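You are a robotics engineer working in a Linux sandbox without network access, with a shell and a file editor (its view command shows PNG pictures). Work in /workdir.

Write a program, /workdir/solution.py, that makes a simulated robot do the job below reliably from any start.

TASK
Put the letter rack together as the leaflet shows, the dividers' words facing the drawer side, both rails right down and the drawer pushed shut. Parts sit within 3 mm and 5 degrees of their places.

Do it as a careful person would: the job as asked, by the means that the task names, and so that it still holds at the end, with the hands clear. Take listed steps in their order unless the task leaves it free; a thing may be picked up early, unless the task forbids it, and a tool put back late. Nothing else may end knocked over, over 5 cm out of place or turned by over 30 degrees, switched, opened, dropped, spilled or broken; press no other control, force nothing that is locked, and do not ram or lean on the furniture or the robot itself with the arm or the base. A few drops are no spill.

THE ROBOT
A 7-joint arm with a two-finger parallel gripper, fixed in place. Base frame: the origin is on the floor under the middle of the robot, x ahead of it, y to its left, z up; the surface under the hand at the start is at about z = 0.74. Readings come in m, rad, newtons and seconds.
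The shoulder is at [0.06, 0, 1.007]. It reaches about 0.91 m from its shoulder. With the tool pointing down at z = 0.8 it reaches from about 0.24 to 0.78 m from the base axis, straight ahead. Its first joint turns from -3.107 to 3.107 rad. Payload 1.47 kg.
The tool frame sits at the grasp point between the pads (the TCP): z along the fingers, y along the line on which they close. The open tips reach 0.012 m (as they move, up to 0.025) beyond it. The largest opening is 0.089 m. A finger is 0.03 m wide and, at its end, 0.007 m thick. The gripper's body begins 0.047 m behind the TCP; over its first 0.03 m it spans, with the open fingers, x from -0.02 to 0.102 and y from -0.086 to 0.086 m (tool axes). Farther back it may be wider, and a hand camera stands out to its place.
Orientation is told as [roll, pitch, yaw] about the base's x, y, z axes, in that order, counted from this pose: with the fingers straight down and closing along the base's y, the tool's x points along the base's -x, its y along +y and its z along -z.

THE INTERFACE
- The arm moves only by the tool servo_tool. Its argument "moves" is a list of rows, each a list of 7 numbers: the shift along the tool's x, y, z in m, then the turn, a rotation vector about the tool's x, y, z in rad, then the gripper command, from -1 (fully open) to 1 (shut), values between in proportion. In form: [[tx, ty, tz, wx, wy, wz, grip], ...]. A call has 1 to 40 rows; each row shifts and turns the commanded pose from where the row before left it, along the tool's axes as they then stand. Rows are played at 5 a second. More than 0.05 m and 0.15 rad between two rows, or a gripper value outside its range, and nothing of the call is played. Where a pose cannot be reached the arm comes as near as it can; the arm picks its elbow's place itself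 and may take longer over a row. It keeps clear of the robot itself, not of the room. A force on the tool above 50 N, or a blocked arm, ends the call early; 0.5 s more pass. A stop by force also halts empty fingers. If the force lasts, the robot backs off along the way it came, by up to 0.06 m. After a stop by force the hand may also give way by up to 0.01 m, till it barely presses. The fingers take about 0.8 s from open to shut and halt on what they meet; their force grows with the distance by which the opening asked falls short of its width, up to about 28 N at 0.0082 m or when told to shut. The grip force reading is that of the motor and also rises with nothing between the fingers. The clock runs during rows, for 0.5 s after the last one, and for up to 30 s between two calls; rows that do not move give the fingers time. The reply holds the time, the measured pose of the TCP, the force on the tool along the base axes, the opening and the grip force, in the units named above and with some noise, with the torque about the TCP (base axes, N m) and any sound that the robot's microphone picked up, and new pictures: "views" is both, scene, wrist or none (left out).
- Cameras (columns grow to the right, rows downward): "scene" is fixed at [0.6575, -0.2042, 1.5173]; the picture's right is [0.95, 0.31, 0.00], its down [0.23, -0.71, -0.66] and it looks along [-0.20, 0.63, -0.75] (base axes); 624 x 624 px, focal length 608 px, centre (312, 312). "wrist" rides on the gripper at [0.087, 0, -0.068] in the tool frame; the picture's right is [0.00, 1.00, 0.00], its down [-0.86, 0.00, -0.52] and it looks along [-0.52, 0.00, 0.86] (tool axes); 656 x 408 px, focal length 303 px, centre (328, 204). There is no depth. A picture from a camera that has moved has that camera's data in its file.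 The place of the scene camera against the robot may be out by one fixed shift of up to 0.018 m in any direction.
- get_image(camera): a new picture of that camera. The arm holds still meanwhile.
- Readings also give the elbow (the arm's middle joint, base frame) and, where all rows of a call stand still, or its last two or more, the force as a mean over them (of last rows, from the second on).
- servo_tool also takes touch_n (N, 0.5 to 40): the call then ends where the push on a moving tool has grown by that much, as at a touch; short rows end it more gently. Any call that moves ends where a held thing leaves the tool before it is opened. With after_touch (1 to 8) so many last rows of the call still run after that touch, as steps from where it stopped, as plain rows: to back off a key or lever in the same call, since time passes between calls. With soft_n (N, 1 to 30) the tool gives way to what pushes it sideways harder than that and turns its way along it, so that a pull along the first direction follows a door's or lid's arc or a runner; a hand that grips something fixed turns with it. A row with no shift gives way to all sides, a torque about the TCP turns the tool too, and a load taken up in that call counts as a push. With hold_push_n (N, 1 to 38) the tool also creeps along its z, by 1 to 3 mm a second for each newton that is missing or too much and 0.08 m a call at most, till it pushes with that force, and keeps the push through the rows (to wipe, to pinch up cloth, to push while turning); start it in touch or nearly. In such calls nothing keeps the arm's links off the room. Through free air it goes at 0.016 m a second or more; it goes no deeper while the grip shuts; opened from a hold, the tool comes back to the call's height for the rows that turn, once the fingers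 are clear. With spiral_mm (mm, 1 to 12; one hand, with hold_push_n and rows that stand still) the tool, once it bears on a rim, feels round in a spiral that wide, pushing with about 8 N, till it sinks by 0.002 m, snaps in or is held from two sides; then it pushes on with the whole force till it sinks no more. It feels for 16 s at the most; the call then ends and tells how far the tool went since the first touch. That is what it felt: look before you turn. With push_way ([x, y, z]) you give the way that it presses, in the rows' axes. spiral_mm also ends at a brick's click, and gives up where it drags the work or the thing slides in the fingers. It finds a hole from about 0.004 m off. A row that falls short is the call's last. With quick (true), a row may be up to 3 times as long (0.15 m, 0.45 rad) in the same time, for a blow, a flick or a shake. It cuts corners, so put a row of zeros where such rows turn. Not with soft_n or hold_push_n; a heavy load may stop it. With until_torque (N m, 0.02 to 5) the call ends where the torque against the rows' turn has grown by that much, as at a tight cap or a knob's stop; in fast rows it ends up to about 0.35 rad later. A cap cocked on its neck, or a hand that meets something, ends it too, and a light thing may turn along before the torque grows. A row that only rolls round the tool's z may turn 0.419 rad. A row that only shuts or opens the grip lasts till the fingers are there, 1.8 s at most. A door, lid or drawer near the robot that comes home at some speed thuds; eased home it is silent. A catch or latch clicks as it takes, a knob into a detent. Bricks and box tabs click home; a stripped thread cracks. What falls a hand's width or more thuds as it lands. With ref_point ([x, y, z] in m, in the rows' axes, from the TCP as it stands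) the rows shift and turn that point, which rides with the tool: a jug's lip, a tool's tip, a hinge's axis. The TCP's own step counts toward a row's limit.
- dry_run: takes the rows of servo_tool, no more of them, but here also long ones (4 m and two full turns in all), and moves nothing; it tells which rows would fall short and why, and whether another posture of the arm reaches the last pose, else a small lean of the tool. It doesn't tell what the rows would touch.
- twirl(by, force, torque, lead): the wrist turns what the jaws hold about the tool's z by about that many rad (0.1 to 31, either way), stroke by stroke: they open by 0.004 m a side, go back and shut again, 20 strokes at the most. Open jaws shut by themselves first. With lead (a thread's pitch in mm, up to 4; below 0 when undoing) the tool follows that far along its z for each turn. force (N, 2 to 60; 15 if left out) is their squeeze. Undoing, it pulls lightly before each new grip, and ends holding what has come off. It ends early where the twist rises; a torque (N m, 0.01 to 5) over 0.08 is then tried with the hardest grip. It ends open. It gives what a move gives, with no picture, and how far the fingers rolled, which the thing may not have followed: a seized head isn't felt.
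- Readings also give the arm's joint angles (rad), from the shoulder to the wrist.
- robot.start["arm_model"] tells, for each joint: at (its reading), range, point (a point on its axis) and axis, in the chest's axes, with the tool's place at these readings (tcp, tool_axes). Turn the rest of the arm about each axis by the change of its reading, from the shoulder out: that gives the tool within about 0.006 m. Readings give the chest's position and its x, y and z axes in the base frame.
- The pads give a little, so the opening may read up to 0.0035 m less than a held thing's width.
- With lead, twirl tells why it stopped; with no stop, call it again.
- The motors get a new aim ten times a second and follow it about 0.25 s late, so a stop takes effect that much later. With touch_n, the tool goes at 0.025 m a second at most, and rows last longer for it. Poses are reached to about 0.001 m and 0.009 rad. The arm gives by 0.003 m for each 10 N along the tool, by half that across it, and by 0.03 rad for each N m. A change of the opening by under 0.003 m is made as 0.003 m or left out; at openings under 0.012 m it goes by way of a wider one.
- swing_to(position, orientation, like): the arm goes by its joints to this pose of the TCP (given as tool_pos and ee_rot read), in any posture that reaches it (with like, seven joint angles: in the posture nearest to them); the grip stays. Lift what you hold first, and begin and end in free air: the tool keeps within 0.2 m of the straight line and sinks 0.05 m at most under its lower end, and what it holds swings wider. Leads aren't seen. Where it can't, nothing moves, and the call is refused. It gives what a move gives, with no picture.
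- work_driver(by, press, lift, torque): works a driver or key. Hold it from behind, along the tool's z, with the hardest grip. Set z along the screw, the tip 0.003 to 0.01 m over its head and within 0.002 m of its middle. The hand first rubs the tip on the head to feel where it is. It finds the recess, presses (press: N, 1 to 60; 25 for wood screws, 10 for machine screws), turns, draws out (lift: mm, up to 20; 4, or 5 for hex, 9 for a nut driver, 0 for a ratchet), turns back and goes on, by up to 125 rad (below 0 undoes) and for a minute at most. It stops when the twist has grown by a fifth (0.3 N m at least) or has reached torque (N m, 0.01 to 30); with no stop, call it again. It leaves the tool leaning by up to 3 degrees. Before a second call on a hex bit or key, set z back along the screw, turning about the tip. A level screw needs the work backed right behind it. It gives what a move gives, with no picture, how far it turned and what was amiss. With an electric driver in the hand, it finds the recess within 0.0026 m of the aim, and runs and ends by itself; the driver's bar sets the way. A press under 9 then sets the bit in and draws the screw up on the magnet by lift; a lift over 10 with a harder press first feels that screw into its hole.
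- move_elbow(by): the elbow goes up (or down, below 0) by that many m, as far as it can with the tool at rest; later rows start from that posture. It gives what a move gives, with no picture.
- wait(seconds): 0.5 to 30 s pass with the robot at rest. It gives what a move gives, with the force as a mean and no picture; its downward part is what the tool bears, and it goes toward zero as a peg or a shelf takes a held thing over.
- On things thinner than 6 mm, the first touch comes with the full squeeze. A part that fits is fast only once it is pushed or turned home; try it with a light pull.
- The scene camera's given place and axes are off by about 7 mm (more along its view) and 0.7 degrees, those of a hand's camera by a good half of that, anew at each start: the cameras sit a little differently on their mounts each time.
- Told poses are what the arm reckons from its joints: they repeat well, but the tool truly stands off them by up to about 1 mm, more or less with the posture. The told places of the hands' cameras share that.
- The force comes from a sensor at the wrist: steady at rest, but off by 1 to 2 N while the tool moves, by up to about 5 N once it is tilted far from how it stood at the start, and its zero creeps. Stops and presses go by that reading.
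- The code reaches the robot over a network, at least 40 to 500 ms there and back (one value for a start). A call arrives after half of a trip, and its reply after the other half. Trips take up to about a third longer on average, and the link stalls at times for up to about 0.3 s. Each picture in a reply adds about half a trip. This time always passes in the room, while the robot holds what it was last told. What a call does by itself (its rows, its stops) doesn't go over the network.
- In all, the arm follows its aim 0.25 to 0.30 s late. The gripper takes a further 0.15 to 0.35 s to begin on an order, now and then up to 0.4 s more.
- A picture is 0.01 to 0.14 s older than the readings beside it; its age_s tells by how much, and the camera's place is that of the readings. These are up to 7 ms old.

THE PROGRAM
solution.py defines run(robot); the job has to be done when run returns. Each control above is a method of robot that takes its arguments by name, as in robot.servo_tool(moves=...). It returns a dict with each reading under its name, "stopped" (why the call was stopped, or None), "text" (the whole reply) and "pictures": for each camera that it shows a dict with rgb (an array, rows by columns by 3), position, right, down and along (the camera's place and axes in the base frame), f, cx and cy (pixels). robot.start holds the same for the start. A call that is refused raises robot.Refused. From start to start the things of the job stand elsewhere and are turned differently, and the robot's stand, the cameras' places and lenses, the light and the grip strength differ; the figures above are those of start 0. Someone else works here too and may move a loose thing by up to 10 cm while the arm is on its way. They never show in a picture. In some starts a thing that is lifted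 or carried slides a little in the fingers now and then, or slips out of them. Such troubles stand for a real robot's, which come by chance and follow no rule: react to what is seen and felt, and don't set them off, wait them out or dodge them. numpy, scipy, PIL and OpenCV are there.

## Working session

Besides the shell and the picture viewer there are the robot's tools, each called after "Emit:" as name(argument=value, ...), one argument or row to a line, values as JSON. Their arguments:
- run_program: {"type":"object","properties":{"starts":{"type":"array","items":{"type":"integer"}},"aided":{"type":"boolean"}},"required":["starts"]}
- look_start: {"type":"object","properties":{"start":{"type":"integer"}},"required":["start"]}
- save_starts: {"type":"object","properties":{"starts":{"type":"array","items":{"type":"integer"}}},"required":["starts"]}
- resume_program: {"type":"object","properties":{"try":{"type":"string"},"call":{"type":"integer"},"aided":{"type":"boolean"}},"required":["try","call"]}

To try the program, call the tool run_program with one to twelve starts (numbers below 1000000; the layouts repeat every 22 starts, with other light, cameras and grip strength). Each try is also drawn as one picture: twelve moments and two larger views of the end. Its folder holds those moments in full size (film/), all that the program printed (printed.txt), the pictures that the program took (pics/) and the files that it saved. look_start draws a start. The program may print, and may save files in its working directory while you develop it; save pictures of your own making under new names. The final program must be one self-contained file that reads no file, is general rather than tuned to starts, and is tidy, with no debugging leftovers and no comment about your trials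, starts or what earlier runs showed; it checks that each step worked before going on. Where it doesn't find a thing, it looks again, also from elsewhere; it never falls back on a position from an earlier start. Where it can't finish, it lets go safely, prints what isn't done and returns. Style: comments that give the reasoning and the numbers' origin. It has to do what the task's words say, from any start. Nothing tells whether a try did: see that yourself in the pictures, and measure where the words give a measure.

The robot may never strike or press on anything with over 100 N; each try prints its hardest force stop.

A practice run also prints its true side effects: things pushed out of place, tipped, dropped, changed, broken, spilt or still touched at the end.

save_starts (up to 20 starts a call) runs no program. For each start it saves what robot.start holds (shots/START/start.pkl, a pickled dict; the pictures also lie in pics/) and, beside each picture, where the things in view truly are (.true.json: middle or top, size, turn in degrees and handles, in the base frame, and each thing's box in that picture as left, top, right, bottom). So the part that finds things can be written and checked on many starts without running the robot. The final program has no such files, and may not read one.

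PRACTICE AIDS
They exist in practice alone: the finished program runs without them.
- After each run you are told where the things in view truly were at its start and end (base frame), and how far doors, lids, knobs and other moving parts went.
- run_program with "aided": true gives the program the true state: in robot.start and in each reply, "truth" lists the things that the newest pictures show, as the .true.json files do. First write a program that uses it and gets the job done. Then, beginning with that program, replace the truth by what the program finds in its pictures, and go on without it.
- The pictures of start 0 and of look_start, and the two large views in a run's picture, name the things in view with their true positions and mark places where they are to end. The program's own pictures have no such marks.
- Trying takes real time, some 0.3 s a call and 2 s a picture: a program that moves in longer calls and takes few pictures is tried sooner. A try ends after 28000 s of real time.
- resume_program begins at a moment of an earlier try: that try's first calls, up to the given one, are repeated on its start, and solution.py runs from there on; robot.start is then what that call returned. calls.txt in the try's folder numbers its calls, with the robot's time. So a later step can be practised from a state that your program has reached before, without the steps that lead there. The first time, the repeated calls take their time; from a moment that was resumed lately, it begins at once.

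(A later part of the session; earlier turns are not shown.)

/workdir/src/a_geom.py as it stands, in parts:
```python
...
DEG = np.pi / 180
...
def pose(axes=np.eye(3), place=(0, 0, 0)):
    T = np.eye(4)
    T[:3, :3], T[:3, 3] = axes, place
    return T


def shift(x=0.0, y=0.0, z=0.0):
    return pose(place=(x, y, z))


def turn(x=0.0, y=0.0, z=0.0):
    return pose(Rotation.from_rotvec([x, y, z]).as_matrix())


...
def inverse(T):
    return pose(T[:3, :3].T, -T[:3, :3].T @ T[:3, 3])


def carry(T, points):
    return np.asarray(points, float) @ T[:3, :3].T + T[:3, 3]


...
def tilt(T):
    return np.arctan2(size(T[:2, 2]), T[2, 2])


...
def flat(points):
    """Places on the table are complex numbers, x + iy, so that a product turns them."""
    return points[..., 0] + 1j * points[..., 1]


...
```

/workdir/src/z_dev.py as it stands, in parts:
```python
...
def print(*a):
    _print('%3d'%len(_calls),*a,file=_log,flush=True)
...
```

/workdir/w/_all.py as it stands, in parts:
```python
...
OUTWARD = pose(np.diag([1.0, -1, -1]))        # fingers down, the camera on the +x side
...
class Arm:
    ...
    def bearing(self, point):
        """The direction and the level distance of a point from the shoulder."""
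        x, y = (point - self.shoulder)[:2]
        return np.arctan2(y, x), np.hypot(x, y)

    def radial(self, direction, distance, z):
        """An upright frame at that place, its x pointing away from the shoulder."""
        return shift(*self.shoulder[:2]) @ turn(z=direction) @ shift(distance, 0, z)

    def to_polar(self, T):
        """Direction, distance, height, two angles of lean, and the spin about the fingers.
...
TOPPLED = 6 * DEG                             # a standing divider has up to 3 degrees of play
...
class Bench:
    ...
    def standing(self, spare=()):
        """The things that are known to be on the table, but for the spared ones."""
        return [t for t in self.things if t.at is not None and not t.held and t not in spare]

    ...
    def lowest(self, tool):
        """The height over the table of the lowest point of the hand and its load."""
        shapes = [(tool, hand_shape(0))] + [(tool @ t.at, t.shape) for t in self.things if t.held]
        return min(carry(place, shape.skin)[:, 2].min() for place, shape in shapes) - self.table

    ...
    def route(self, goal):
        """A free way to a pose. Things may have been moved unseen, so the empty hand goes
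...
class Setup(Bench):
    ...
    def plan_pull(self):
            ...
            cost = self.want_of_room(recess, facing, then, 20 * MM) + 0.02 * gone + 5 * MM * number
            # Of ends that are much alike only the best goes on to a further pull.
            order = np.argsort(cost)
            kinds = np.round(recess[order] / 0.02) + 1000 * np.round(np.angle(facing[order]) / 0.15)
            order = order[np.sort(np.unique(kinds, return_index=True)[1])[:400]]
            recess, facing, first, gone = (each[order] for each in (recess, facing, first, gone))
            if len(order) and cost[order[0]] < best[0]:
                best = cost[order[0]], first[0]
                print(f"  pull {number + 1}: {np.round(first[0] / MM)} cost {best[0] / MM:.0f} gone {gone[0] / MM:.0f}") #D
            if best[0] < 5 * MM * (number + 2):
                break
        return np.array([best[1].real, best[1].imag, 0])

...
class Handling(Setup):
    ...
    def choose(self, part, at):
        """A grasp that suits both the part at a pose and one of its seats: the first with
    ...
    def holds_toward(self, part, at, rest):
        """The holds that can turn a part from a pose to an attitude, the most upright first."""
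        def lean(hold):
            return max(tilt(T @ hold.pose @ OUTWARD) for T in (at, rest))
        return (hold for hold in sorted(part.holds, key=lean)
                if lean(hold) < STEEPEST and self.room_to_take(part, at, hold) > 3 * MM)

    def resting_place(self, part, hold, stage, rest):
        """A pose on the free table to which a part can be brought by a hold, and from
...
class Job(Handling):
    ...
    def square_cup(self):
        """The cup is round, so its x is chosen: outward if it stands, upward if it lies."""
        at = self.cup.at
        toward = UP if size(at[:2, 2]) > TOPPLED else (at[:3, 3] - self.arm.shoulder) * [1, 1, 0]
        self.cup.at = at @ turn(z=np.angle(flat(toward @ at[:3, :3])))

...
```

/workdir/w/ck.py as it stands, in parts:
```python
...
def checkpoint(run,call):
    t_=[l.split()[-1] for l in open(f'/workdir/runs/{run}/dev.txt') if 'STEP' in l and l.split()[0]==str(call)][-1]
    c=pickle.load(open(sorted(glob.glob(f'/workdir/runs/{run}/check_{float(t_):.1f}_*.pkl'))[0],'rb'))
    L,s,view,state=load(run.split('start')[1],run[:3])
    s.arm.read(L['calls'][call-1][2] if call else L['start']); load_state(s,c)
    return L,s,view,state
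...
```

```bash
'''),('''        """The first of the fewest straight pulls that bring the base to a roomy place."""''','''        """The first of the fewest straight pulls that bring the base to a roomy place;
        none at all if it cannot be placed better."""'''),
('''        first, gone, best = np.zeros(1, complex), np.zeros(1), (np.inf, 0)
''','''        first, gone = np.zeros(1, complex), np.zeros(1)
        best = self.want_of_room(recess, facing, then, 20 * MM)[0] - 5 * MM, 0
'''),('''        if best[1] == 0:
            raise Trouble("the table has no room for the base")
''',''),('''        way = self.plan_pull()
''','''        way = self.plan_pull()
        if not way.any():
            return
'''))
E
cat > src/z_dev.py <<'E'


import pickle, sys, time, traceback, builtins, glob, os
_log=open('dev.txt','w'); _calls=[]; _print=builtins.print
np.set_printoptions(linewidth=200,suppress=True,precision=3)
def print(*a):
    _print('%3d'%len(_calls),*a,file=_log,flush=True)
class _Robot:
    def __init__(s,r): s.r=r; s.start=r.start; s.Refused=r.Refused
    def __getattr__(s,n):
        def f(**k):
            r=getattr(s.r,n)(**k); _calls.append((n,k,r)); return r
        return f
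_run=run; _jobs=[]; _init=Job.__init__; _fits=[]
def _i(s,r):
    if r.start['t']>0:
        st=pickle.load(open('/workdir/shots/0/start.pkl','rb'))
        r.start={**st,**r.start,'pictures':st['pictures']}
    _init(s,r); _jobs.append(s)
Job.__init__=_i
_look=Job.look
def _l(s):
    v=_look(s); v.call=len(_calls); return v
_lose=Job.lose
def _lo(s,t):
    print('  LOSE',t.name,'held' if t.held else '', None if t.at is None else (t.place(s.arm.tool)[:3,3]-[0,0,s.table])/MM); _lose(s,t)
Job.lose=_lo
Job.look=_l
_fit=Eyes.fit
def _f(s,loose,views,*a,**k):
    before={t.name:(None if t.at is None else t.at.copy(),t.held) for t in s.things}
    q=_fit(s,loose,views,*a,**k)
    _fits.append(dict(call=len(_calls),views=[v.call for v in views],loose={t.name:l for t,l in loose.items()},before=before,after={t.name:(None if t.at is None else t.at.copy(),t.held) for t in s.things},seats={t.name:v for t,v in s.things[0].riders.items()},mount=s.mount.copy(),q=q,args=(a,k)))
    return q
Eyes.fit=_f
def run(robot):
    t0=time.time()
    try: _run(_Robot(robot))
    except Exception: print(traceback.format_exc()); _print('CRASH')
    j=_jobs[0]
    print('real %.0f cpu %.0f sim %.0f'%(time.time()-t0,time.process_time(),j.arm.reply['t']),'FINISHED' if j.finished else 'unfinished')
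    pickle.dump(dict(start=robot.start,calls=_calls,fits=_fits,wood=j.wood,lens=j.eyes.lens,things={t.name:(t.at,t.held) for t in j.things}),open('log.pkl','wb'))
exec(open('/workdir/w/state.py').read())
def _do(s,action,a):
    r=s.arm.reply
    pickle.dump(dump_state(s),open('check_%.1f_%d.pkl'%(r['t'],round(r['tool_pos'][0]*1e4)),'wb'))
    print('STEP',action.__name__,*[getattr(x,'name',x) for x in a if not isinstance(x,dict)],'t',r['t'])
Job.announce=_do
_w=Job.work
def _work(s):
    r=s.arm.robot.start
    if r['t']>0:
        hits=glob.glob('/workdir/runs/*/check_%.1f_%d.pkl'%(r['t'],round(r['tool_pos'][0]*1e4)))
        if not hits:
            run_,call_=open('/workdir/w/resume.txt').read().split()
            t_=[l.split()[-1] for l in open(f'/workdir/runs/{run_}/dev.txt') if 'STEP' in l and l.split()[0]==call_][-1]
            hits=glob.glob(f'/workdir/runs/{run_}/check_{float(t_):.1f}_*.pkl')
        c=pickle.load(open(sorted(hits)[0],'rb'))
        print('resumed',sorted(hits)[0],r['t'],between(c['arm']['aim'],s.arm.tool)/UNITS)
        load_state(s,c)
    _w(s)
Job.work=_work
if os.path.exists('/workdir/w/drill.py'): exec(open('/workdir/w/drill.py').read())
E
cat > w/state.py <<'E'
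_KEYS='wood table ahead middle tray_shift bumped pulls width askew'.split()
def dump_state(s):
    return dict(job={k:getattr(s,k) for k in _KEYS},arm={k:getattr(s.arm,k) for k in('aim','grip','free_force','shoulder')},eyes={k:getattr(s.eyes,k) for k in('mount','lens')},floor=s.floor and (s.floor.points[0,0],np.packbits(s.floor.top),s.floor.top.shape),at={t.name:(t.at,t.held,t.last) for t in s.things},seats={t.name:v for t,v in s.seats.items()},waiting={t.name:v for t,v in s.waiting.items()},read=[t.name for t in s.read])
def load_state(s,c):
    s.__dict__.update(c['job']); s.arm.__dict__.update(c['arm']); s.eyes.__dict__.update(c['eyes'])
    N={t.name:t for t in s.things}
    for t in s.things: t.at,t.held,t.last=c['at'][t.name]
    s.seats.update({N[k]:v for k,v in c['seats'].items()})
    if 'ov' in c:
        ov=[View(dict(rgb=a,f=f,cx=m[0]+.5,cy=m[1]+.5),T,0.089).balance(s.wood) for a,f,m,T in c['ov']]
        s.middle[2]=s.table
        if ov: s.floor=Floor(s.eyes,ov,s.middle)
        return
    s.waiting={N[k]:v for k,v in c['waiting'].items()}; s.read={N[k] for k in c['read']}
    if c['floor']:
        o,bits,sh=c['floor']; f=s.floor=Floor.__new__(Floor); f.eyes=s.eyes; line=np.arange(sh[0])*PITCH
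        f.points=np.stack(np.meshgrid(line,line,[0.0],indexing="ij"),-1)[:,:,0]+o; f.top=np.unpackbits(bits)[:sh[0]*sh[1]].reshape(sh)>0
E
cat > w/ck.py <<'E'
from ctx import *
import os
exec(open('/workdir/w/state.py').read())
def checkpoint(run,call):
    t_=[l.split()[-1] for l in open(f'/workdir/runs/{run}/dev.txt') if 'STEP' in l and l.split()[0]==str(call)][-1]
    c=pickle.load(open(sorted(glob.glob(f'/workdir/runs/{run}/check_{float(t_):.1f}_*.pkl'))[0],'rb'))
    L,s,view,state=load(run.split('start')[1],run[:3])
    s.arm.read(L['calls'][call-1][2] if call else L['start']); load_state(s,c)
    return L,s,view,state
def tell(J):
    for t in J.things:
        if t.at is not None:
            T=t.place(J.arm.tool); print('%15s'%t.name,((T[:3,3]-[0,0,J.table])*1e3).round(),'yaw',round(heading(T)/DEG),'tilt',round(tilt(T)/DEG),'polar',np.round(J.arm.bearing(T[:3,3]),3),'held'*t.held)
def plan(J,extra=(),scale=2):
    im=np.dstack([J.floor.top*120]*3).astype(np.uint8); im=cv2.resize(im,None,fx=scale,fy=scale,interpolation=0)
    def px(p): return np.int32(((p-J.floor.points[0,0])[...,1::-1]/PITCH+.5)*scale)
    for T,sh,col in [(t.at,t.shape,(255,255,255)) for t in J.standing()]+list(extra):
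        cv2.polylines(im,[cv2.convexHull(px(carry(T,sh.bounds.corners)))],True,col)
    for r in (.22,.58,.72): cv2.circle(im,tuple(px(J.arm.shoulder)),int(r/PITCH*scale),(0,0,200))
    return np.ascontiguousarray(im[::-1,::-1])
E
python build.py && cd w && cat > q.py <<'E'
from ck import *
ims=[]
for s in (22,23,24,25,28,29,30,32,33,35,36):
    L,J,view,state=checkpoint(f'018_start{s}',12)
    if any(t.at is None for t in J.dividers+[J.trays[1]]): continue
    J.place_tray(); t0=time.time(); ex=[]; print('==',s,J.cramped())
    for k in range(5):
        if not J.cramped(): break
        way=J.plan_pull()
        if not way.any(): break
        try: pin=J.pin_for(way*(1+.012/size(way))); print('    pin',J.arm.to_polar(pin))
        except Trouble as e: print(e)
        ex.append((J.base.at,J.base.shape,(255,0,0)))
        for _ in range(10):
            facing = np.exp(1j * heading(J.base.at))
            J.base.at = shift(*way / 10) @ J.base.at @ shift(*RECESS) @ turn(z=np.angle(trail(facing, flat(way) / 10) / facing)) @ shift(*-RECESS)
    print('   time',time.time()-t0,J.cramped())
    ex.append((J.base.at@DRAWER_SEAT@shift(y=-.084),J.drawer.shape,(0,255,0)))
    im=plan(J,ex,scale=1.3 and 2)[80:-60,:]; cv2.putText(im,str(s),(5,20),0,.7,(255,255,255),2); ims.append(cv2.resize(im,None,fx=.88,fy=.88,interpolation=cv2.INTER_AREA))
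save(*ims)
E
python q.py
```

```text
== 22 True
  pull 1: (-60-104j) cost 52 gone 120
  pull 2: (-40-69j) cost 19 gone 180
  pull 3: (5-19j) cost 15 gone 260
    pin [ 0.624  0.722  0.798 -0.    -0.05  -1.571]
  pull 1: (-113-113j) cost 19 gone 160
  pull 2: (-57-57j) cost 10 gone 240
    pin [ 0.598  0.715  0.798 -0.    -0.05  -1.571]
  pull 1: (-113-113j) cost 3 gone 160
    pin [ 0.574  0.638  0.798  0.     0.    -1.571]
   time 0.16710615158081055 False
== 23 True
  pull 1: (-77-21j) cost 2 gone 80
    pin [-0.118  0.573  0.799  0.     0.    -1.571]
   time 0.055397987365722656 False
== 24 True
  pull 1: (14-14j) cost 139 gone 20
  pull 2: (71-71j) cost 62 gone 220
  pull 3: (71-71j) cost 53 gone 240
  pull 4: (71-71j) cost 32 gone 440
    pin [ 0.729  0.681  0.799  0.     0.    -1.571]
  pull 1: (-116+31j) cost 55 gone 120
  pull 2: (-58+16j) cost 46 gone 140
  pull 3: (-116+31j) cost 25 gone 340
    pin [ 0.585  0.694  0.799  0.     0.    -1.571]
  pull 2: (71-71j) cost 18 gone 220
    pin [ 0.73   0.621  0.799  0.     0.    -1.571]
  pull 1: (-116+31j) cost 11 gone 120
    pin [ 0.572  0.634  0.799  0.     0.    -1.571]
   time 0.490398645401001 False
== 28 True
  pull 1: (10-39j) cost 1 gone 40
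    pin [ 0.675  0.499  0.798  0.     0.    -1.571]
   time 0.051338911056518555 False
== 29 True
  pull 1: (-80-139j) cost 120 gone 160
  pull 2: (-80-139j) cost 11 gone 320
    pin [ 0.773  0.646  0.799  0.     0.    -1.571]
  pull 1: (-41-155j) cost 3 gone 160
    pin [ 0.685  0.494  0.799  0.     0.    -1.571]
   time 0.10614252090454102 False
== 30 True
  pull 1: (-99-99j) cost 3 gone 140
    pin [0.583 0.619 0.798 0.    0.    1.571]
   time 0.05021810531616211 False
== 32 True
  pull 1: (-80-139j) cost 115 gone 160
  pull 2: (-70-121j) cost 11 gone 280
    pin [ 0.812  0.616  0.8    0.     0.    -1.571]
  pull 1: (-0-140j) cost 3 gone 140
    pin [ 0.744  0.481  0.8    0.     0.    -1.571]
   time 0.10912537574768066 False
== 35 True
  pull 1: (-40+69j) cost 119 gone 80
  pull 2: (-30-52j) cost 64 gone 180
  pull 3: (-40+69j) cost 19 gone 240
    pin [-0.004  0.73   0.799 -0.    -0.1    1.571]
  pull 1: (-21-77j) cost 90 gone 80
  pull 2: (-21-77j) cost 13 gone 160
    pin [0.096 0.696 0.799 0.    0.    1.571]
  pull 1: (-40+69j) cost 6 gone 80
    pin [-0.016  0.672  0.799  0.     0.     1.571]
   time 0.1765761375427246 False
== 36 True
  pull 1: (-121-70j) cost 3 gone 140
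    pin [0.093 0.497 0.799 0.    0.    1.571]
   time 0.048268795013427734 False
```

View /workdir/w/o.png

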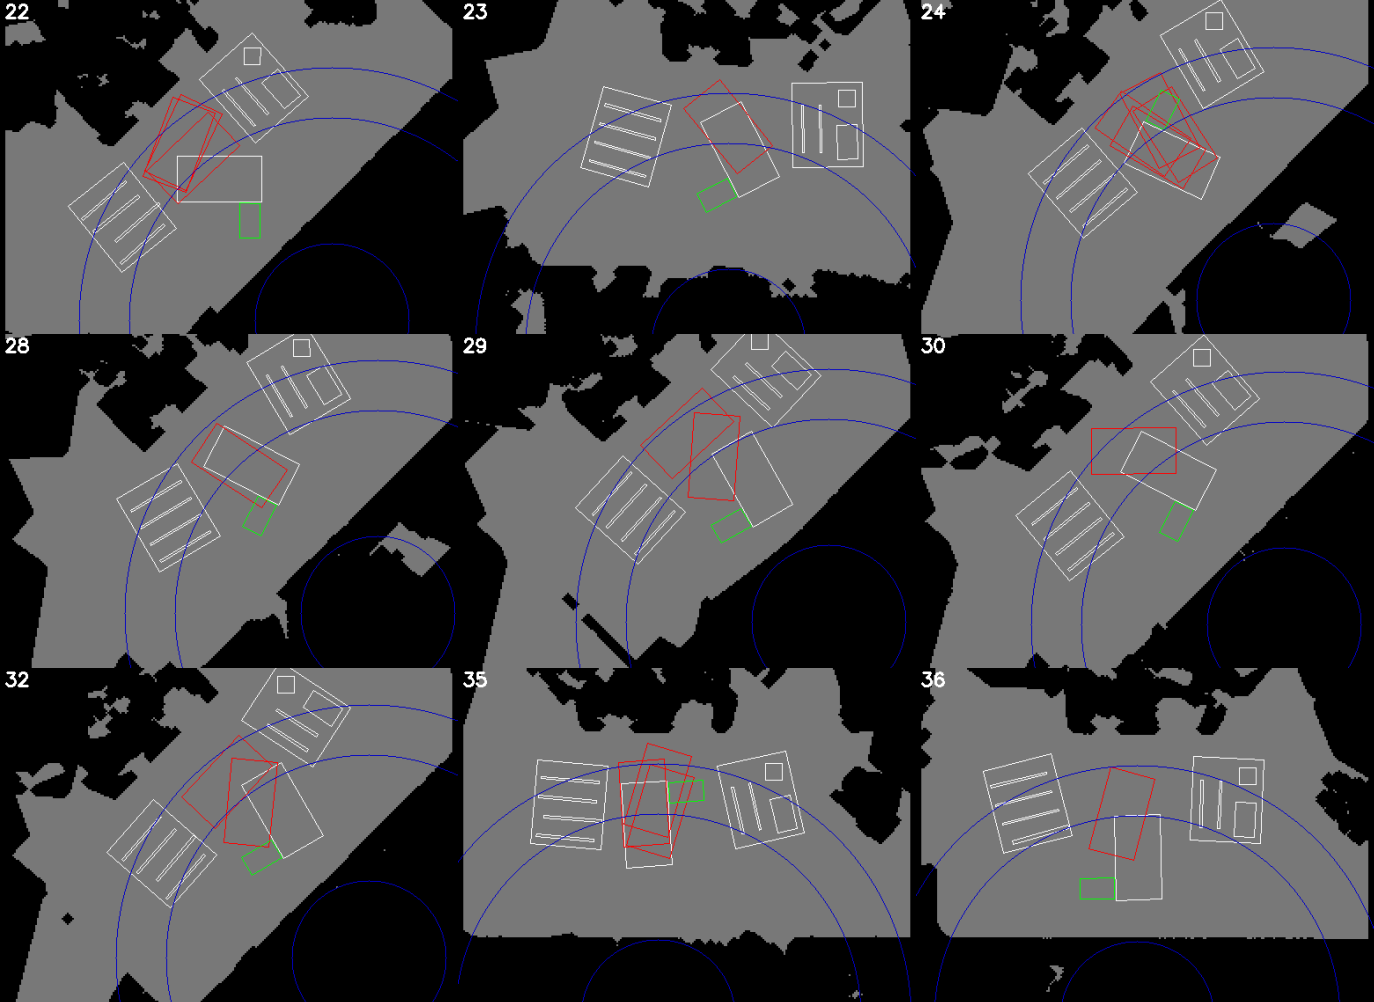

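```bash
cd /workdir/w && cat > q.py <<'E'
from ck import *
L,J,view,state=checkpoint('018_start30',39)
J.waiting={d:inverse(J.trays[0].at)@d.at for d in J.dividers if d not in J.seats}
J.square_cup()
for p in J.parts[1:]:
    t0=time.time(); h=J.choose(p,p.at); print(p.name,h and J.arm.to_polar(p.at@h.pose),J.most,round(time.time()-t0,2),len(p.holds))
rng=np.random.default_rng(1)
import builtins
for p in J.parts[1:5]+J.parts[6:]:
    keep=p.at
    for trial in range(3):
        stage,rest=p.rests[-1]
        while True:
            p.at=J.arm.radial(J.ahead+rng.uniform(-.6,.6),rng.uniform(.35,.62),J.table)@turn(z=rng.uniform(0,6.3))@rest
            room=J.floor.room([(t.at,t.shape) for t in J.standing([p])])
            if room(flat(carry(p.at,p.shape.bounds.corners))).min()>.003: break
        t0=time.time(); out=[]
        for k in range(4):
            if p is J.cup: J.square_cup()
            if tilt(p.at)<TOPPLED and J.choose(p,p.at): out.append('ok'); break
            got=None
            for stage,rest in p.rests:
                for hold in islice(J.holds_toward(p,p.at,rest),3):
                    at=J.resting_place(p,hold,stage,rest)
                    if at is not None: got=stage,hold,at; break
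                if got: break
            if not got: out.append('FAIL'); break
            stage,hold,at=got
            # route check
            J.arm.aim=J.arm.tool=shift(z=.018)@p.at@hold.pose; J.arm.opening=hold.width; a=p.at; p.at,p.held=inverse(hold.pose),True; J.askew=True
            try: path=J.route(shift(z=.045)@at@hold.pose); r='%d rows up to %.0f'%(len(path),max(J.lowest(T) for T in path)*1e3)
            except Trouble as e: r=str(e)
            out.append(f'[st{stage} w{hold.width*1e3:.0f} tilts {tilt(a@hold.pose@OUTWARD)/DEG:.0f}/{tilt(at@hold.pose@OUTWARD)/DEG:.0f} r {J.arm.bearing(at[:3,3])[1]:.2f} {r}]')
            p.at,p.held=at,False
        print(p.name,*out,round(time.time()-t0,1))
    p.at=keep
E
sed -i 's/^    print(f"  pull/    print(f"  pull/' q.py; python q.py
```

```text
green divider None 0.0 0.0 364
yellow divider [ 1.207  0.586  0.842 -0.     0.002 -2.096] 0.005 0.02 364
red divider [ 1.163  0.634  0.821 -0.003 -0.002 -2.054] 0.005 0.01 364
first rail [ 0.413  0.671  0.795 -0.005 -0.001  0.309] 0.005 0.02 418
second rail [ 0.344  0.688  0.795 -0.026 -0.009  0.382] 0.005 0.02 418
drawer [ 0.211  0.673  0.78   0.169 -0.305  0.507] 0.004253926874802787 0.05 286
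pen cup [ 0.296  0.79   0.812 -0.    -0.349  0.   ] 0.005 0.09 151
green divider [st1 w28 tilts 45/52 r 0.49 27 rows up to 165] [st0 w6 tilts 63/56 r 0.50 29 rows up to 126] ok 3.5
green divider [st1 w28 tilts 45/52 r 0.41 21 rows up to 81] [st0 w6 tilts 63/56 r 0.40 30 rows up to 93] ok 1.1
green divider [st1 w28 tilts 45/52 r 0.40 25 rows up to 165] [st0 w6 tilts 63/56 r 0.40 22 rows up to 47] ok 2.6
yellow divider [st1 w28 tilts 45/56 r 0.42 25 rows up to 165] [st0 w6 tilts 64/64 r 0.44 35 rows up to 192] ok 3.6
yellow divider [st1 w28 tilts 45/56 r 0.47 17 rows up to 66] [st0 w6 tilts 64/64 r 0.48 32 rows up to 126] ok 1.3
yellow divider [st1 w28 tilts 45/56 r 0.43 19 rows up to 49] [st0 w6 tilts 64/64 r 0.42 32 rows up to 126] ok 1.2
red divider [st1 w28 tilts 45/45 r 0.44 28 rows up to 210] [st0 w6 tilts 42/48 r 0.44 24 rows up to 45] ok 3.7
red divider [st1 w28 tilts 45/45 r 0.47 20 rows up to 75] [st0 w6 tilts 42/48 r 0.46 24 rows up to 57] ok 0.5
red divider [st1 w28 tilts 35/55 r 0.39 27 rows up to 165] [st0 w6 tilts 42/48 r 0.42 20 rows up to 57] ok 3.6
first rail [st1 w40 tilts 35/55 r 0.42 19 rows up to 46] [st0 w6 tilts 42/48 r 0.40 25 rows up to 93] ok 3.4
first rail [st1 w40 tilts 45/45 r 0.43 18 rows up to 45] [st0 w6 tilts 42/48 r 0.44 23 rows up to 72] ok 1.7
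first rail FAIL 0.1
drawer [st1 w50 tilts 2/2 r 0.44 12 rows up to 45] [st1 w50 tilts 2/2 r 0.45 10 rows up to 45] [st1 w50 tilts 2/2 r 0.45 4 rows up to 45] [st1 w50 tilts 2/2 r 0.46 4 rows up to 45] 16.1
drawer [st1 w50 tilts 2/2 r 0.49 3 rows up to 45] [st1 w50 tilts 2/2 r 0.49 2 rows up to 45] [st1 w50 tilts 2/2 r 0.49 2 rows up to 45] [st1 w50 tilts 2/2 r 0.49 2 rows up to 45] 13.7
drawer [st0 w50 tilts 34/56 r 0.40 19 rows up to 72] ok 1.6
pen cup FAIL 0.1
pen cup [st0 w48 tilts 42/48 r 0.40 20 rows up to 45] ok 0.7
pen cup [st0 w48 tilts 42/48 r 0.40 24 rows up to 93] ok 1.1
```

```bash
cd /workdir && ls && wc -l src/*.py && cat w/sum.sh && cat build.py && ls w
```

```text
build.py
pics
runs
shots
solution.py
src
src_ctx4
start0
w
   110 src/a_geom.py
   243 src/b_shapes.py
   376 src/c_vision.py
   137 src/d_arm.py
    93 src/e_kit.py
   352 src/f_bench.py
   162 src/g_setup.py
   263 src/h_handling.py
   302 src/i_job.py
    63 src/z_dev.py
  2101 total
#!/bin/bash
# sum.sh RUN : troubles and ends of all starts of a run
for d in /workdir/runs/$1_start*; do echo "== ${d##*/} $(grep -c 'STEP bring' $d/dev.txt) pulls; $(tail -1 $d/dev.txt)"; grep 'TROUBLE\|LOSE\|Not done\|found\|Error\|set down\|in the mouth' $d/dev.txt | sed 's/the commanded pose.*//; s/the force on the tool changed.*/touch/' | cut -c1-150; done
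import glob,sys
final='final' in sys.argv
pat='[a-y]' if final else '[a-z]'
src=''.join(open(f).read() for f in sorted(glob.glob(f'/workdir/src/{pat}_*.py')))
if final: src=''.join(l for l in src.splitlines(True) if not l.rstrip().endswith('#D'))
open('/workdir/solution.py','w').write(src)
compile(src,'solution.py','exec')
_all.py
a.png
a.txt
all.txt
b.png
b.txt
c.png
cal4.pkl
calls.py
ck.py
ctx.py
data.py
exp1.py
exp_head.py
floor.py
k1.py
lib.py
m0.png
m1.py
m12.png
m18.png
m2.py
m3.py
m4.py
m6.png
meas.py
mont.py
o.png
o1.png
o1.txt
o2.png
o2.txt
pulls.py
q.py
resume.txt
showfit.py
state.py
sum.sh
t1.py
t10.py
t11.py
t12.py
t13.py
t14.py
t2.py
t3.py
t4.py
t5.py
t6.py
t7.py
t8.py
t9.py
th.py
tools.py
v.py
var.txt
```

```bash
cd /workdir && cat src/a_geom.py src/b_shapes.py
```

```text
from collections import Counter, namedtuple
from functools import cache
from itertools import groupby, islice

import cv2
import numpy as np
from scipy import fft, ndimage
from scipy.spatial import ConvexHull, cKDTree
from scipy.spatial.transform import Rotation

MM = 1e-3
DEG = np.pi / 180
UP = np.array([0, 0, 1.0])
UNITS = np.array([MM, MM, MM, DEG, DEG, DEG])


# ----------------------------------------------------------------------------
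# Poses are 4 x 4 matrices, so that they chain from left to right with "@".
# ----------------------------------------------------------------------------

def pose(axes=np.eye(3), place=(0, 0, 0)):
    T = np.eye(4)
    T[:3, :3], T[:3, 3] = axes, place
    return T


def shift(x=0.0, y=0.0, z=0.0):
    return pose(place=(x, y, z))


def turn(x=0.0, y=0.0, z=0.0):
    return pose(Rotation.from_rotvec([x, y, z]).as_matrix())


def step(six):
    """The pose of a shift (three numbers) and a rotation vector (three more)."""
    return shift(*six[:3]) @ turn(*six[3:6])


def between(A, B):
    """The six numbers that lead from pose A to pose B, along A's axes."""
    D = inverse(A) @ B
    return np.r_[D[:3, 3], Rotation.from_matrix(D[:3, :3]).as_rotvec()]


def blend(A, B, share):
    return A @ step(share * between(A, B))


def inverse(T):
    return pose(T[:3, :3].T, -T[:3, :3].T @ T[:3, 3])


def carry(T, points):
    return np.asarray(points, float) @ T[:3, :3].T + T[:3, 3]


def heading(T):
    return np.arctan2(T[1, 0], T[0, 0])


def tilt(T):
    return np.arctan2(size(T[:2, 2]), T[2, 2])


def levelled(T, z):
    """The upright pose at height z that has the same place and heading."""
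    return shift(*T[:2, 3], z) @ turn(z=heading(T))


def flat(points):
    """Places on the table are complex numbers, x + iy, so that a product turns them."""
    return points[..., 0] + 1j * points[..., 1]


def wrap(angle):
    return (angle + np.pi) % (2 * np.pi) - np.pi


def size(vector):
    return np.linalg.norm(vector, axis=-1)


class Solid:
    """A convex body, kept as the planes round its corners."""

    def __init__(self, corners):
        self.corners = np.array(corners, float) * MM
        planes = np.unique(ConvexHull(self.corners).equations.round(7), axis=0)
        self.normals, self.offsets = planes[:, :3], -planes[:, 3]

    def gap(self, points):
        """How far each point is outside, at least (below 0: inside)."""
        return (points @ self.normals.T - self.offsets).max(-1)

    def hides(self, points, eye, grow):
        """Whether the lines of sight from the points to the eye run through the body."""
        room = self.offsets + grow - points @ self.normals.T
        rate = (eye - points) @ self.normals.T
        at = room / np.where(np.abs(rate) < 1e-12, 1e-12, rate)
        return np.where(rate <= -1e-12, at, 0).max(1) < np.where(rate > -1e-12, at, 1).min(1).clip(max=1)

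    def skin(self):
        """Points spread over the surface; on bulky bodies they lie farther apart."""
        low, high = self.corners.min(0), self.corners.max(0)
        spacing = max(8 * MM, (high - low).min() / 5)
        lines = [np.linspace(a, b, int(np.ceil((b - a) / spacing)) + 1) for a, b in zip(low, high)]
        grid = np.stack(np.meshgrid(*lines), -1).reshape(-1, 3)
        gap = self.gap(grid)
        return np.vstack([grid[(gap < 0.1 * MM) & (gap > -0.7 * spacing)], self.corners])


# ----------------------------------------------------------------------------
# The parts' shapes. Lengths here are in mm, measured by fitting these outlines
# to close pictures. Each origin is under the part's middle, with z up.
# ----------------------------------------------------------------------------

def box(xs, ys, zs):
    return Solid([(x, y, z) for x in xs for y in ys for z in zs])


def loop(corners):
    return list(zip(corners, corners[1:] + corners[:1]))


def oblong(xs, ys, z):
    return loop([(xs[0], ys[0], z), (xs[1], ys[0], z), (xs[1], ys[1], z), (xs[0], ys[1], z)])


def ring(x, y, z, radius):
    return loop([(x + radius * np.cos(a), y + radius * np.sin(a), z)
                 for a in np.arange(36) * 10 * DEG])


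def block_edges(xs, ys, zs):
    posts = [((x, y, zs[0]), (x, y, zs[1])) for x in xs for y in ys]
    return oblong(xs, ys, zs[0]) + oblong(xs, ys, zs[1]) + posts


def mirrored(half):
    return half + [(-x, z) for x, z in half[::-1]]


def plate_edges(outline):
    """Dividers and rails are cut from 6 mm board, which stands in their x-z plane."""
    front, back = ([(x, y, z) for x, z in outline] for y in (-3, 3))
    return loop(front) + loop(back) + list(zip(front, back))


def plate(outline):
    return Solid([(x, y, z) for x, z in outline for y in (-3, 3)])


def along(edges, spacing):
    """Points (m) along edges (mm), with each one's direction and its edge's number."""
    points, ways, numbers = [], [], []
    for number, (a, b) in enumerate(np.array(edges, float)):
        count = max(1, round(size(b - a) / spacing) - 1)
        points += [a + (b - a) * (k + 1) / (count + 1) for k in range(count)]
        ways += [(b - a) / size(b - a)] * count
        numbers += [number] * count
    return np.array(points) * MM, np.array(ways), np.array(numbers)


def edge_cue(edges):
    """Level edges to search for. A direction is kept doubled, as a line has no sense."""
    points, ways, _ = along(edges, 3)
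    return "edge", points, (ways[:, 0] + 1j * ways[:, 1]) ** 2


def colour_cue(colour, lines, weight=1.0):
    """Level lines that should (weight above 0) or should not show a colour."""
    points = along(lines, 3)[0]
    return colour, points, np.full(len(points), weight)


def upright_lines(corners):
    return loop([(x, 0, z) for x, z in corners])


class Shape:
    def __init__(self, edges, solids, cues=(), span=2 * np.pi, paint=None, spacing=1.5):
        self.points, self.ways, self.numbers = along(edges, spacing)
        self.solids = solids
        self.cues = cues                      # what to search for while it stands upright
        self.span = span                      # the turn after which it looks the same
        # Dots that have a colour from whichever side they are seen.
        self.paint = {colour: along(lines, 9)[0] for colour, lines in (paint or {}).items()}
        self.skin = np.vstack([solid.skin() for solid in solids])
        self.bounds = box(*np.column_stack([self.skin.min(0), self.skin.max(0)]) / MM)

    def say(self, index):
        """Weights for some edge points. Those of one edge err alike, so together they count as two at most."""
        numbers = self.numbers[index]
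        return 2 / (2 + np.bincount(numbers, minlength=1)[numbers])

    def gap(self, points, limit):
        """The least distance of the points from the shape, if that is under limit."""
        points = points[self.bounds.gap(points) < limit]
        return min(solid.gap(points).min(initial=limit) for solid in self.solids)

    def apart(self, other, place, limit):
        """The same for another shape that has a pose in this one's frame."""
        return other.gap(carry(inverse(place), self.skin), self.gap(carry(place, other.skin), limit))


BASE_X, BASE_Y, BASE_TOP = 120, 65, 42        # the drawer side is at -y
SLOT_X, SLOT_YS, TAB = -35, (45, 15, -15, -45), 12
RECESS_X, RECESS_Y, RECESS_R, RECESS_DEPTH = 85.6, 20, 25.6, 7
MOUTH_XS, MOUTH_ZS = (59.9, 111.5), (7.5, 30.5)
RAIL_XS, RAIL_TOP = (-105, 35), 40            # where the dividers' notches line up
DRAWER_FACE, DRAWER_BACK = -31, 49            # the drawer's box, from its front plate on
CUP_R, CUP_TOP = 24, 75
TRAY_X, TRAY_Y, TRAY_TOP, TRAY_FLOOR = 100, 120, 13.5, 6
TRAY_BLOCK = 18                               # the top of the block that holds the dividers

# The leaflet's steps 2 to 5 go from the tallest divider, at the back, to the lowest.
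DIVIDER_TOPS = {"blue": 134, "green": 114, "yellow": 94, "red": 74}


def base_shape():
    top = oblong((-BASE_X, BASE_X), (-BASE_Y, BASE_Y), BASE_TOP)
    marks = ring(RECESS_X, RECESS_Y, BASE_TOP, RECESS_R)
    for y in SLOT_YS:
        marks += oblong((SLOT_X - 40.5, SLOT_X + 40.5), (y - 3.35, y + 3.35), BASE_TOP)
    mouth = loop([(MOUTH_XS[i], -BASE_Y, MOUTH_ZS[k]) for i, k in ((0, 0), (1, 0), (1, 1), (0, 1))])
    extent = (-BASE_X, BASE_X), (-BASE_Y, BASE_Y), (0, BASE_TOP)
    return Shape(block_edges(*extent) + marks + mouth, [box(*extent)],
                 [edge_cue(top + marks)], spacing=2.5)


def divider_shape(colour, top):
    crown = [(46, top - 12), (42.5, top - 3.5), (34, top)]
    notch = [(74.8, 40), (73.6, 38), (73.6, 26), (66.4, 26), (66.4, 38), (65.2, 40)]
    ear = [(82, TAB), (82, 40), *notch, (46, 40)]
    solids = [plate(mirrored([(46, TAB)] + crown)), box((-40, 40), (-3, 3), (0, TAB)),
              box((-82, 82), (-3, 3), (TAB, 26)), box((-66.4, 66.4), (-3, 3), (26, 40)),
              box((73.6, 82), (-3, 3), (26, 40)), box((-82, -73.6), (-3, 3), (26, 40))]
    cues = [colour_cue(colour, [((-x, 0, z), (x, 0, z))])
            for x, z in ((40, top - 2), (44, (top + 40) / 2), (80, 22))]
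    cues += [colour_cue(colour, [((-40, y, top), (40, y, top)) for y in (-8, 8)], -0.5),
             colour_cue(colour, [((x, 0, top - 14), (1.3 * x, 0, top - 14)) for x in (-49, 49)], -2)]
    inside = [(37, 3), (37, 15), (80, 15), (80, 23), (62, 23), (62, 37), (43, 37), (43, top - 10), (34, top - 3)]
    return Shape(plate_edges(mirrored([(40, 0), (40, TAB)] + ear + crown)), solids, cues, np.pi,
                 {colour: upright_lines(mirrored(inside))})


def rail_shape():
    half = []
    for x in (15, 45):
        half += [(x - 5.1, 0), (x - 3.6, 2), (x - 3.6, 14.4), (x + 3.6, 14.4), (x + 3.6, 2), (x + 5.1, 0)]
    crown = [(68, RAIL_TOP - 8), (60, RAIL_TOP)]
    teeth = (-68, -48.6), (-41.4, -18.6), (-11.4, 11.4), (18.6, 41.4), (48.6, 68)
    solids = [plate(mirrored([(68, 14.4)] + crown))] + [box(xs, (-3, 3), (0, 14.4)) for xs in teeth]
    cues = [colour_cue("brown", [((-x, 0, z), (x, 0, z))]) for x, z in ((60, 37), (66, 27), (66, 17))]
    cues += [colour_cue("brown", [((-60, y, RAIL_TOP), (60, y, RAIL_TOP)) for y in (-8, 8)], -0.5),
             colour_cue("brown", [((x, 0, 28), (1.2 * x, 0, 28)) for x in (-71, 71)], -2)]
    inside = [(9, 3), (22, 3), (38, 3), (51, 3), (66, 3), (66, 17), (66, 31), (59, 37)]
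    return Shape(plate_edges(mirrored(half + [(68, 0)] + crown)), solids, cues, np.pi,
                 {"brown": upright_lines(mirrored(inside))})


def drawer_shape():
    ys = DRAWER_FACE, DRAWER_BACK
    front = (-29, 29), (DRAWER_FACE - 5, DRAWER_FACE), (0, 26)
    inside = (-22, 22), (DRAWER_FACE + 3, DRAWER_BACK - 4.7), (3.7, 22)
    edges = block_edges((-25, 25), ys, (0, 22)) + block_edges(*front) + block_edges(*inside)
    solids = [box(*front), box((-25, -22), ys, (0, 22)), box((22, 25), ys, (0, 22)),
              box((-25, 25), (inside[1][1], ys[1]), (0, 22)), box((-25, 25), (ys[0], inside[1][0]), (0, 22)),
              box((-25, 25), ys, (0, 3.7)), box((-7, 7), (-49, front[1][0]), (6, 20))]
    cues = [edge_cue(oblong((-23.5, 23.5), (ys[0], ys[1] - 2), 22)), edge_cue(oblong(*front[:2], 26)),
            colour_cue("brown", [((-28, DRAWER_FACE - 3, 22), (28, DRAWER_FACE - 3, 22))]),
            colour_cue("yellow", [((-3, -44, 14), (3, -44, 14))], 4)]
    frame = [(x, DRAWER_FACE - 3, z) for x, z in ((-28, 1), (-28, 25), (28, 25), (28, 1))]
    paint = {"brown": list(zip(frame, frame[1:])), "yellow": [((-1, -43, 13), (1, -43, 13))],
             "pale": oblong((-23.5, 23.5), (0, ys[1] - 2), 11)[1:]}
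    return Shape(edges, solids, cues, paint=paint)


def cup_shape():
    rim, foot = ring(0, 0, CUP_TOP, CUP_R), ring(0, 0, 0, CUP_R)
    inner = ring(0, 0, CUP_TOP, CUP_R - 3)
    cues = [edge_cue(rim + inner), colour_cue("white", oblong((-10, 10), (-10, 10), 25))]
    flanks = [(a, b) for (a, _), (b, _) in zip(foot, rim)]
    paint = {"white": sum((ring(0, 0, z, CUP_R - 3)[::3] for z in (3, CUP_TOP / 2, CUP_TOP - 3)), [])}
    return Shape(rim + inner + foot + flanks, [Solid([a for a, _ in rim[::2] + foot[::2]])], cues, 0, paint)


def tray_shape():
    xs, ys = np.array([-TRAY_X, TRAY_X]), np.array([-TRAY_Y, TRAY_Y])
    wall = np.array([5.5, -5.5])
    edges = block_edges(xs, ys, (0, TRAY_TOP)) + block_edges(xs + wall, ys + wall, (TRAY_FLOOR, TRAY_TOP))
    solids = [box(xs, ys, (0, TRAY_FLOOR))]
    solids += [box(pair, ys, (0, TRAY_TOP)) for pair in zip(xs, xs + wall)]
    solids += [box(xs, pair, (0, TRAY_TOP)) for pair in zip(ys, ys + wall)]
    cues = [edge_cue(oblong(xs + 0.7 * wall, ys + 0.7 * wall, 10)),
            colour_cue("pale", oblong(xs + 3 * wall, ys + 3 * wall, TRAY_FLOOR), 0.3),
            colour_cue("pale", oblong(xs - wall, ys - wall, TRAY_FLOOR), -0.3)]
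    return Shape(edges, solids, cues, np.pi, spacing=5)


@cache
def hand_shape(opening_mm):
    """The gripper in the tool frame. The fingers swing, so the tips draw back as they open."""
    gap = opening_mm / 2
    tip = tip_length(opening_mm * MM) / MM
    # The wrist's housing stands 76 + 45 mm off the tool's axis, to any side.
    wrist = [(x, y, z) for (x, y, _), _ in ring(0, 0, 0, 121)[::3] for z in (-290, -200)]
    solids = [Solid(wrist), box((-45, 45), (-50, 50), (-200, -130)),
              box((-30, 30), (-50, 50), (-130, -45)),            # body
              box((-53, -28), (-17, 17), (-120, -70)),           # plug
              box((30, 115), (-45, 45), (-100, -55))]            # camera and its bracket
    for side in (-1, 1):
        def slab(*corners):
            return Solid([(x, side * y, z) for x in (-15, 15) for y, z in corners])
        solids += [slab((gap, tip), (gap + 6.5, tip), (gap, tip - 16), (gap + 6.5, tip - 16)),
                   slab((gap, tip - 16), (gap + 14, tip - 16), (gap, tip - 48), (gap + 16, tip - 48)),
                   slab((gap, tip - 48), (gap + 16, tip - 48), (gap + 45, tip - 70), (gap + 45, -75), (gap, -75))]
    return Shape([], solids)


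def tip_length(opening):
    """How far the tips reach beyond the TCP: 12 to 25 mm, on links 55 mm long."""
    return np.sqrt(0.055 ** 2 - (opening / 2 - 0.009) ** 2) - 0.030


class Thing:
    """A part or tray. Its pose is in the base frame, or in the tool's while it is held."""

    def __init__(self, name, shape):
        self.name, self.shape = name, shape
        self.riders = {}                      # the parts that are in it, with their poses on it
        self.at = None                        # None while it has to be looked for ...
        self.last = None                      # ... round this point
        self.held = False

    @property
    def at(self):
        return self._at

    @at.setter
    def at(self, T):
        self._at = T
        for part, seat in self.riders.items():
            part.at = None if T is None else T @ seat

    def place(self, tool):
        return tool @ self.at if self.held else self.at

    def like(self, other):
        """Of the poses in which it looks the same, the one turned most like other."""
        span = self.shape.span or 1e-6
        return self.at @ turn(z=span * round(wrap(heading(other) - heading(self.at)) / span))
```

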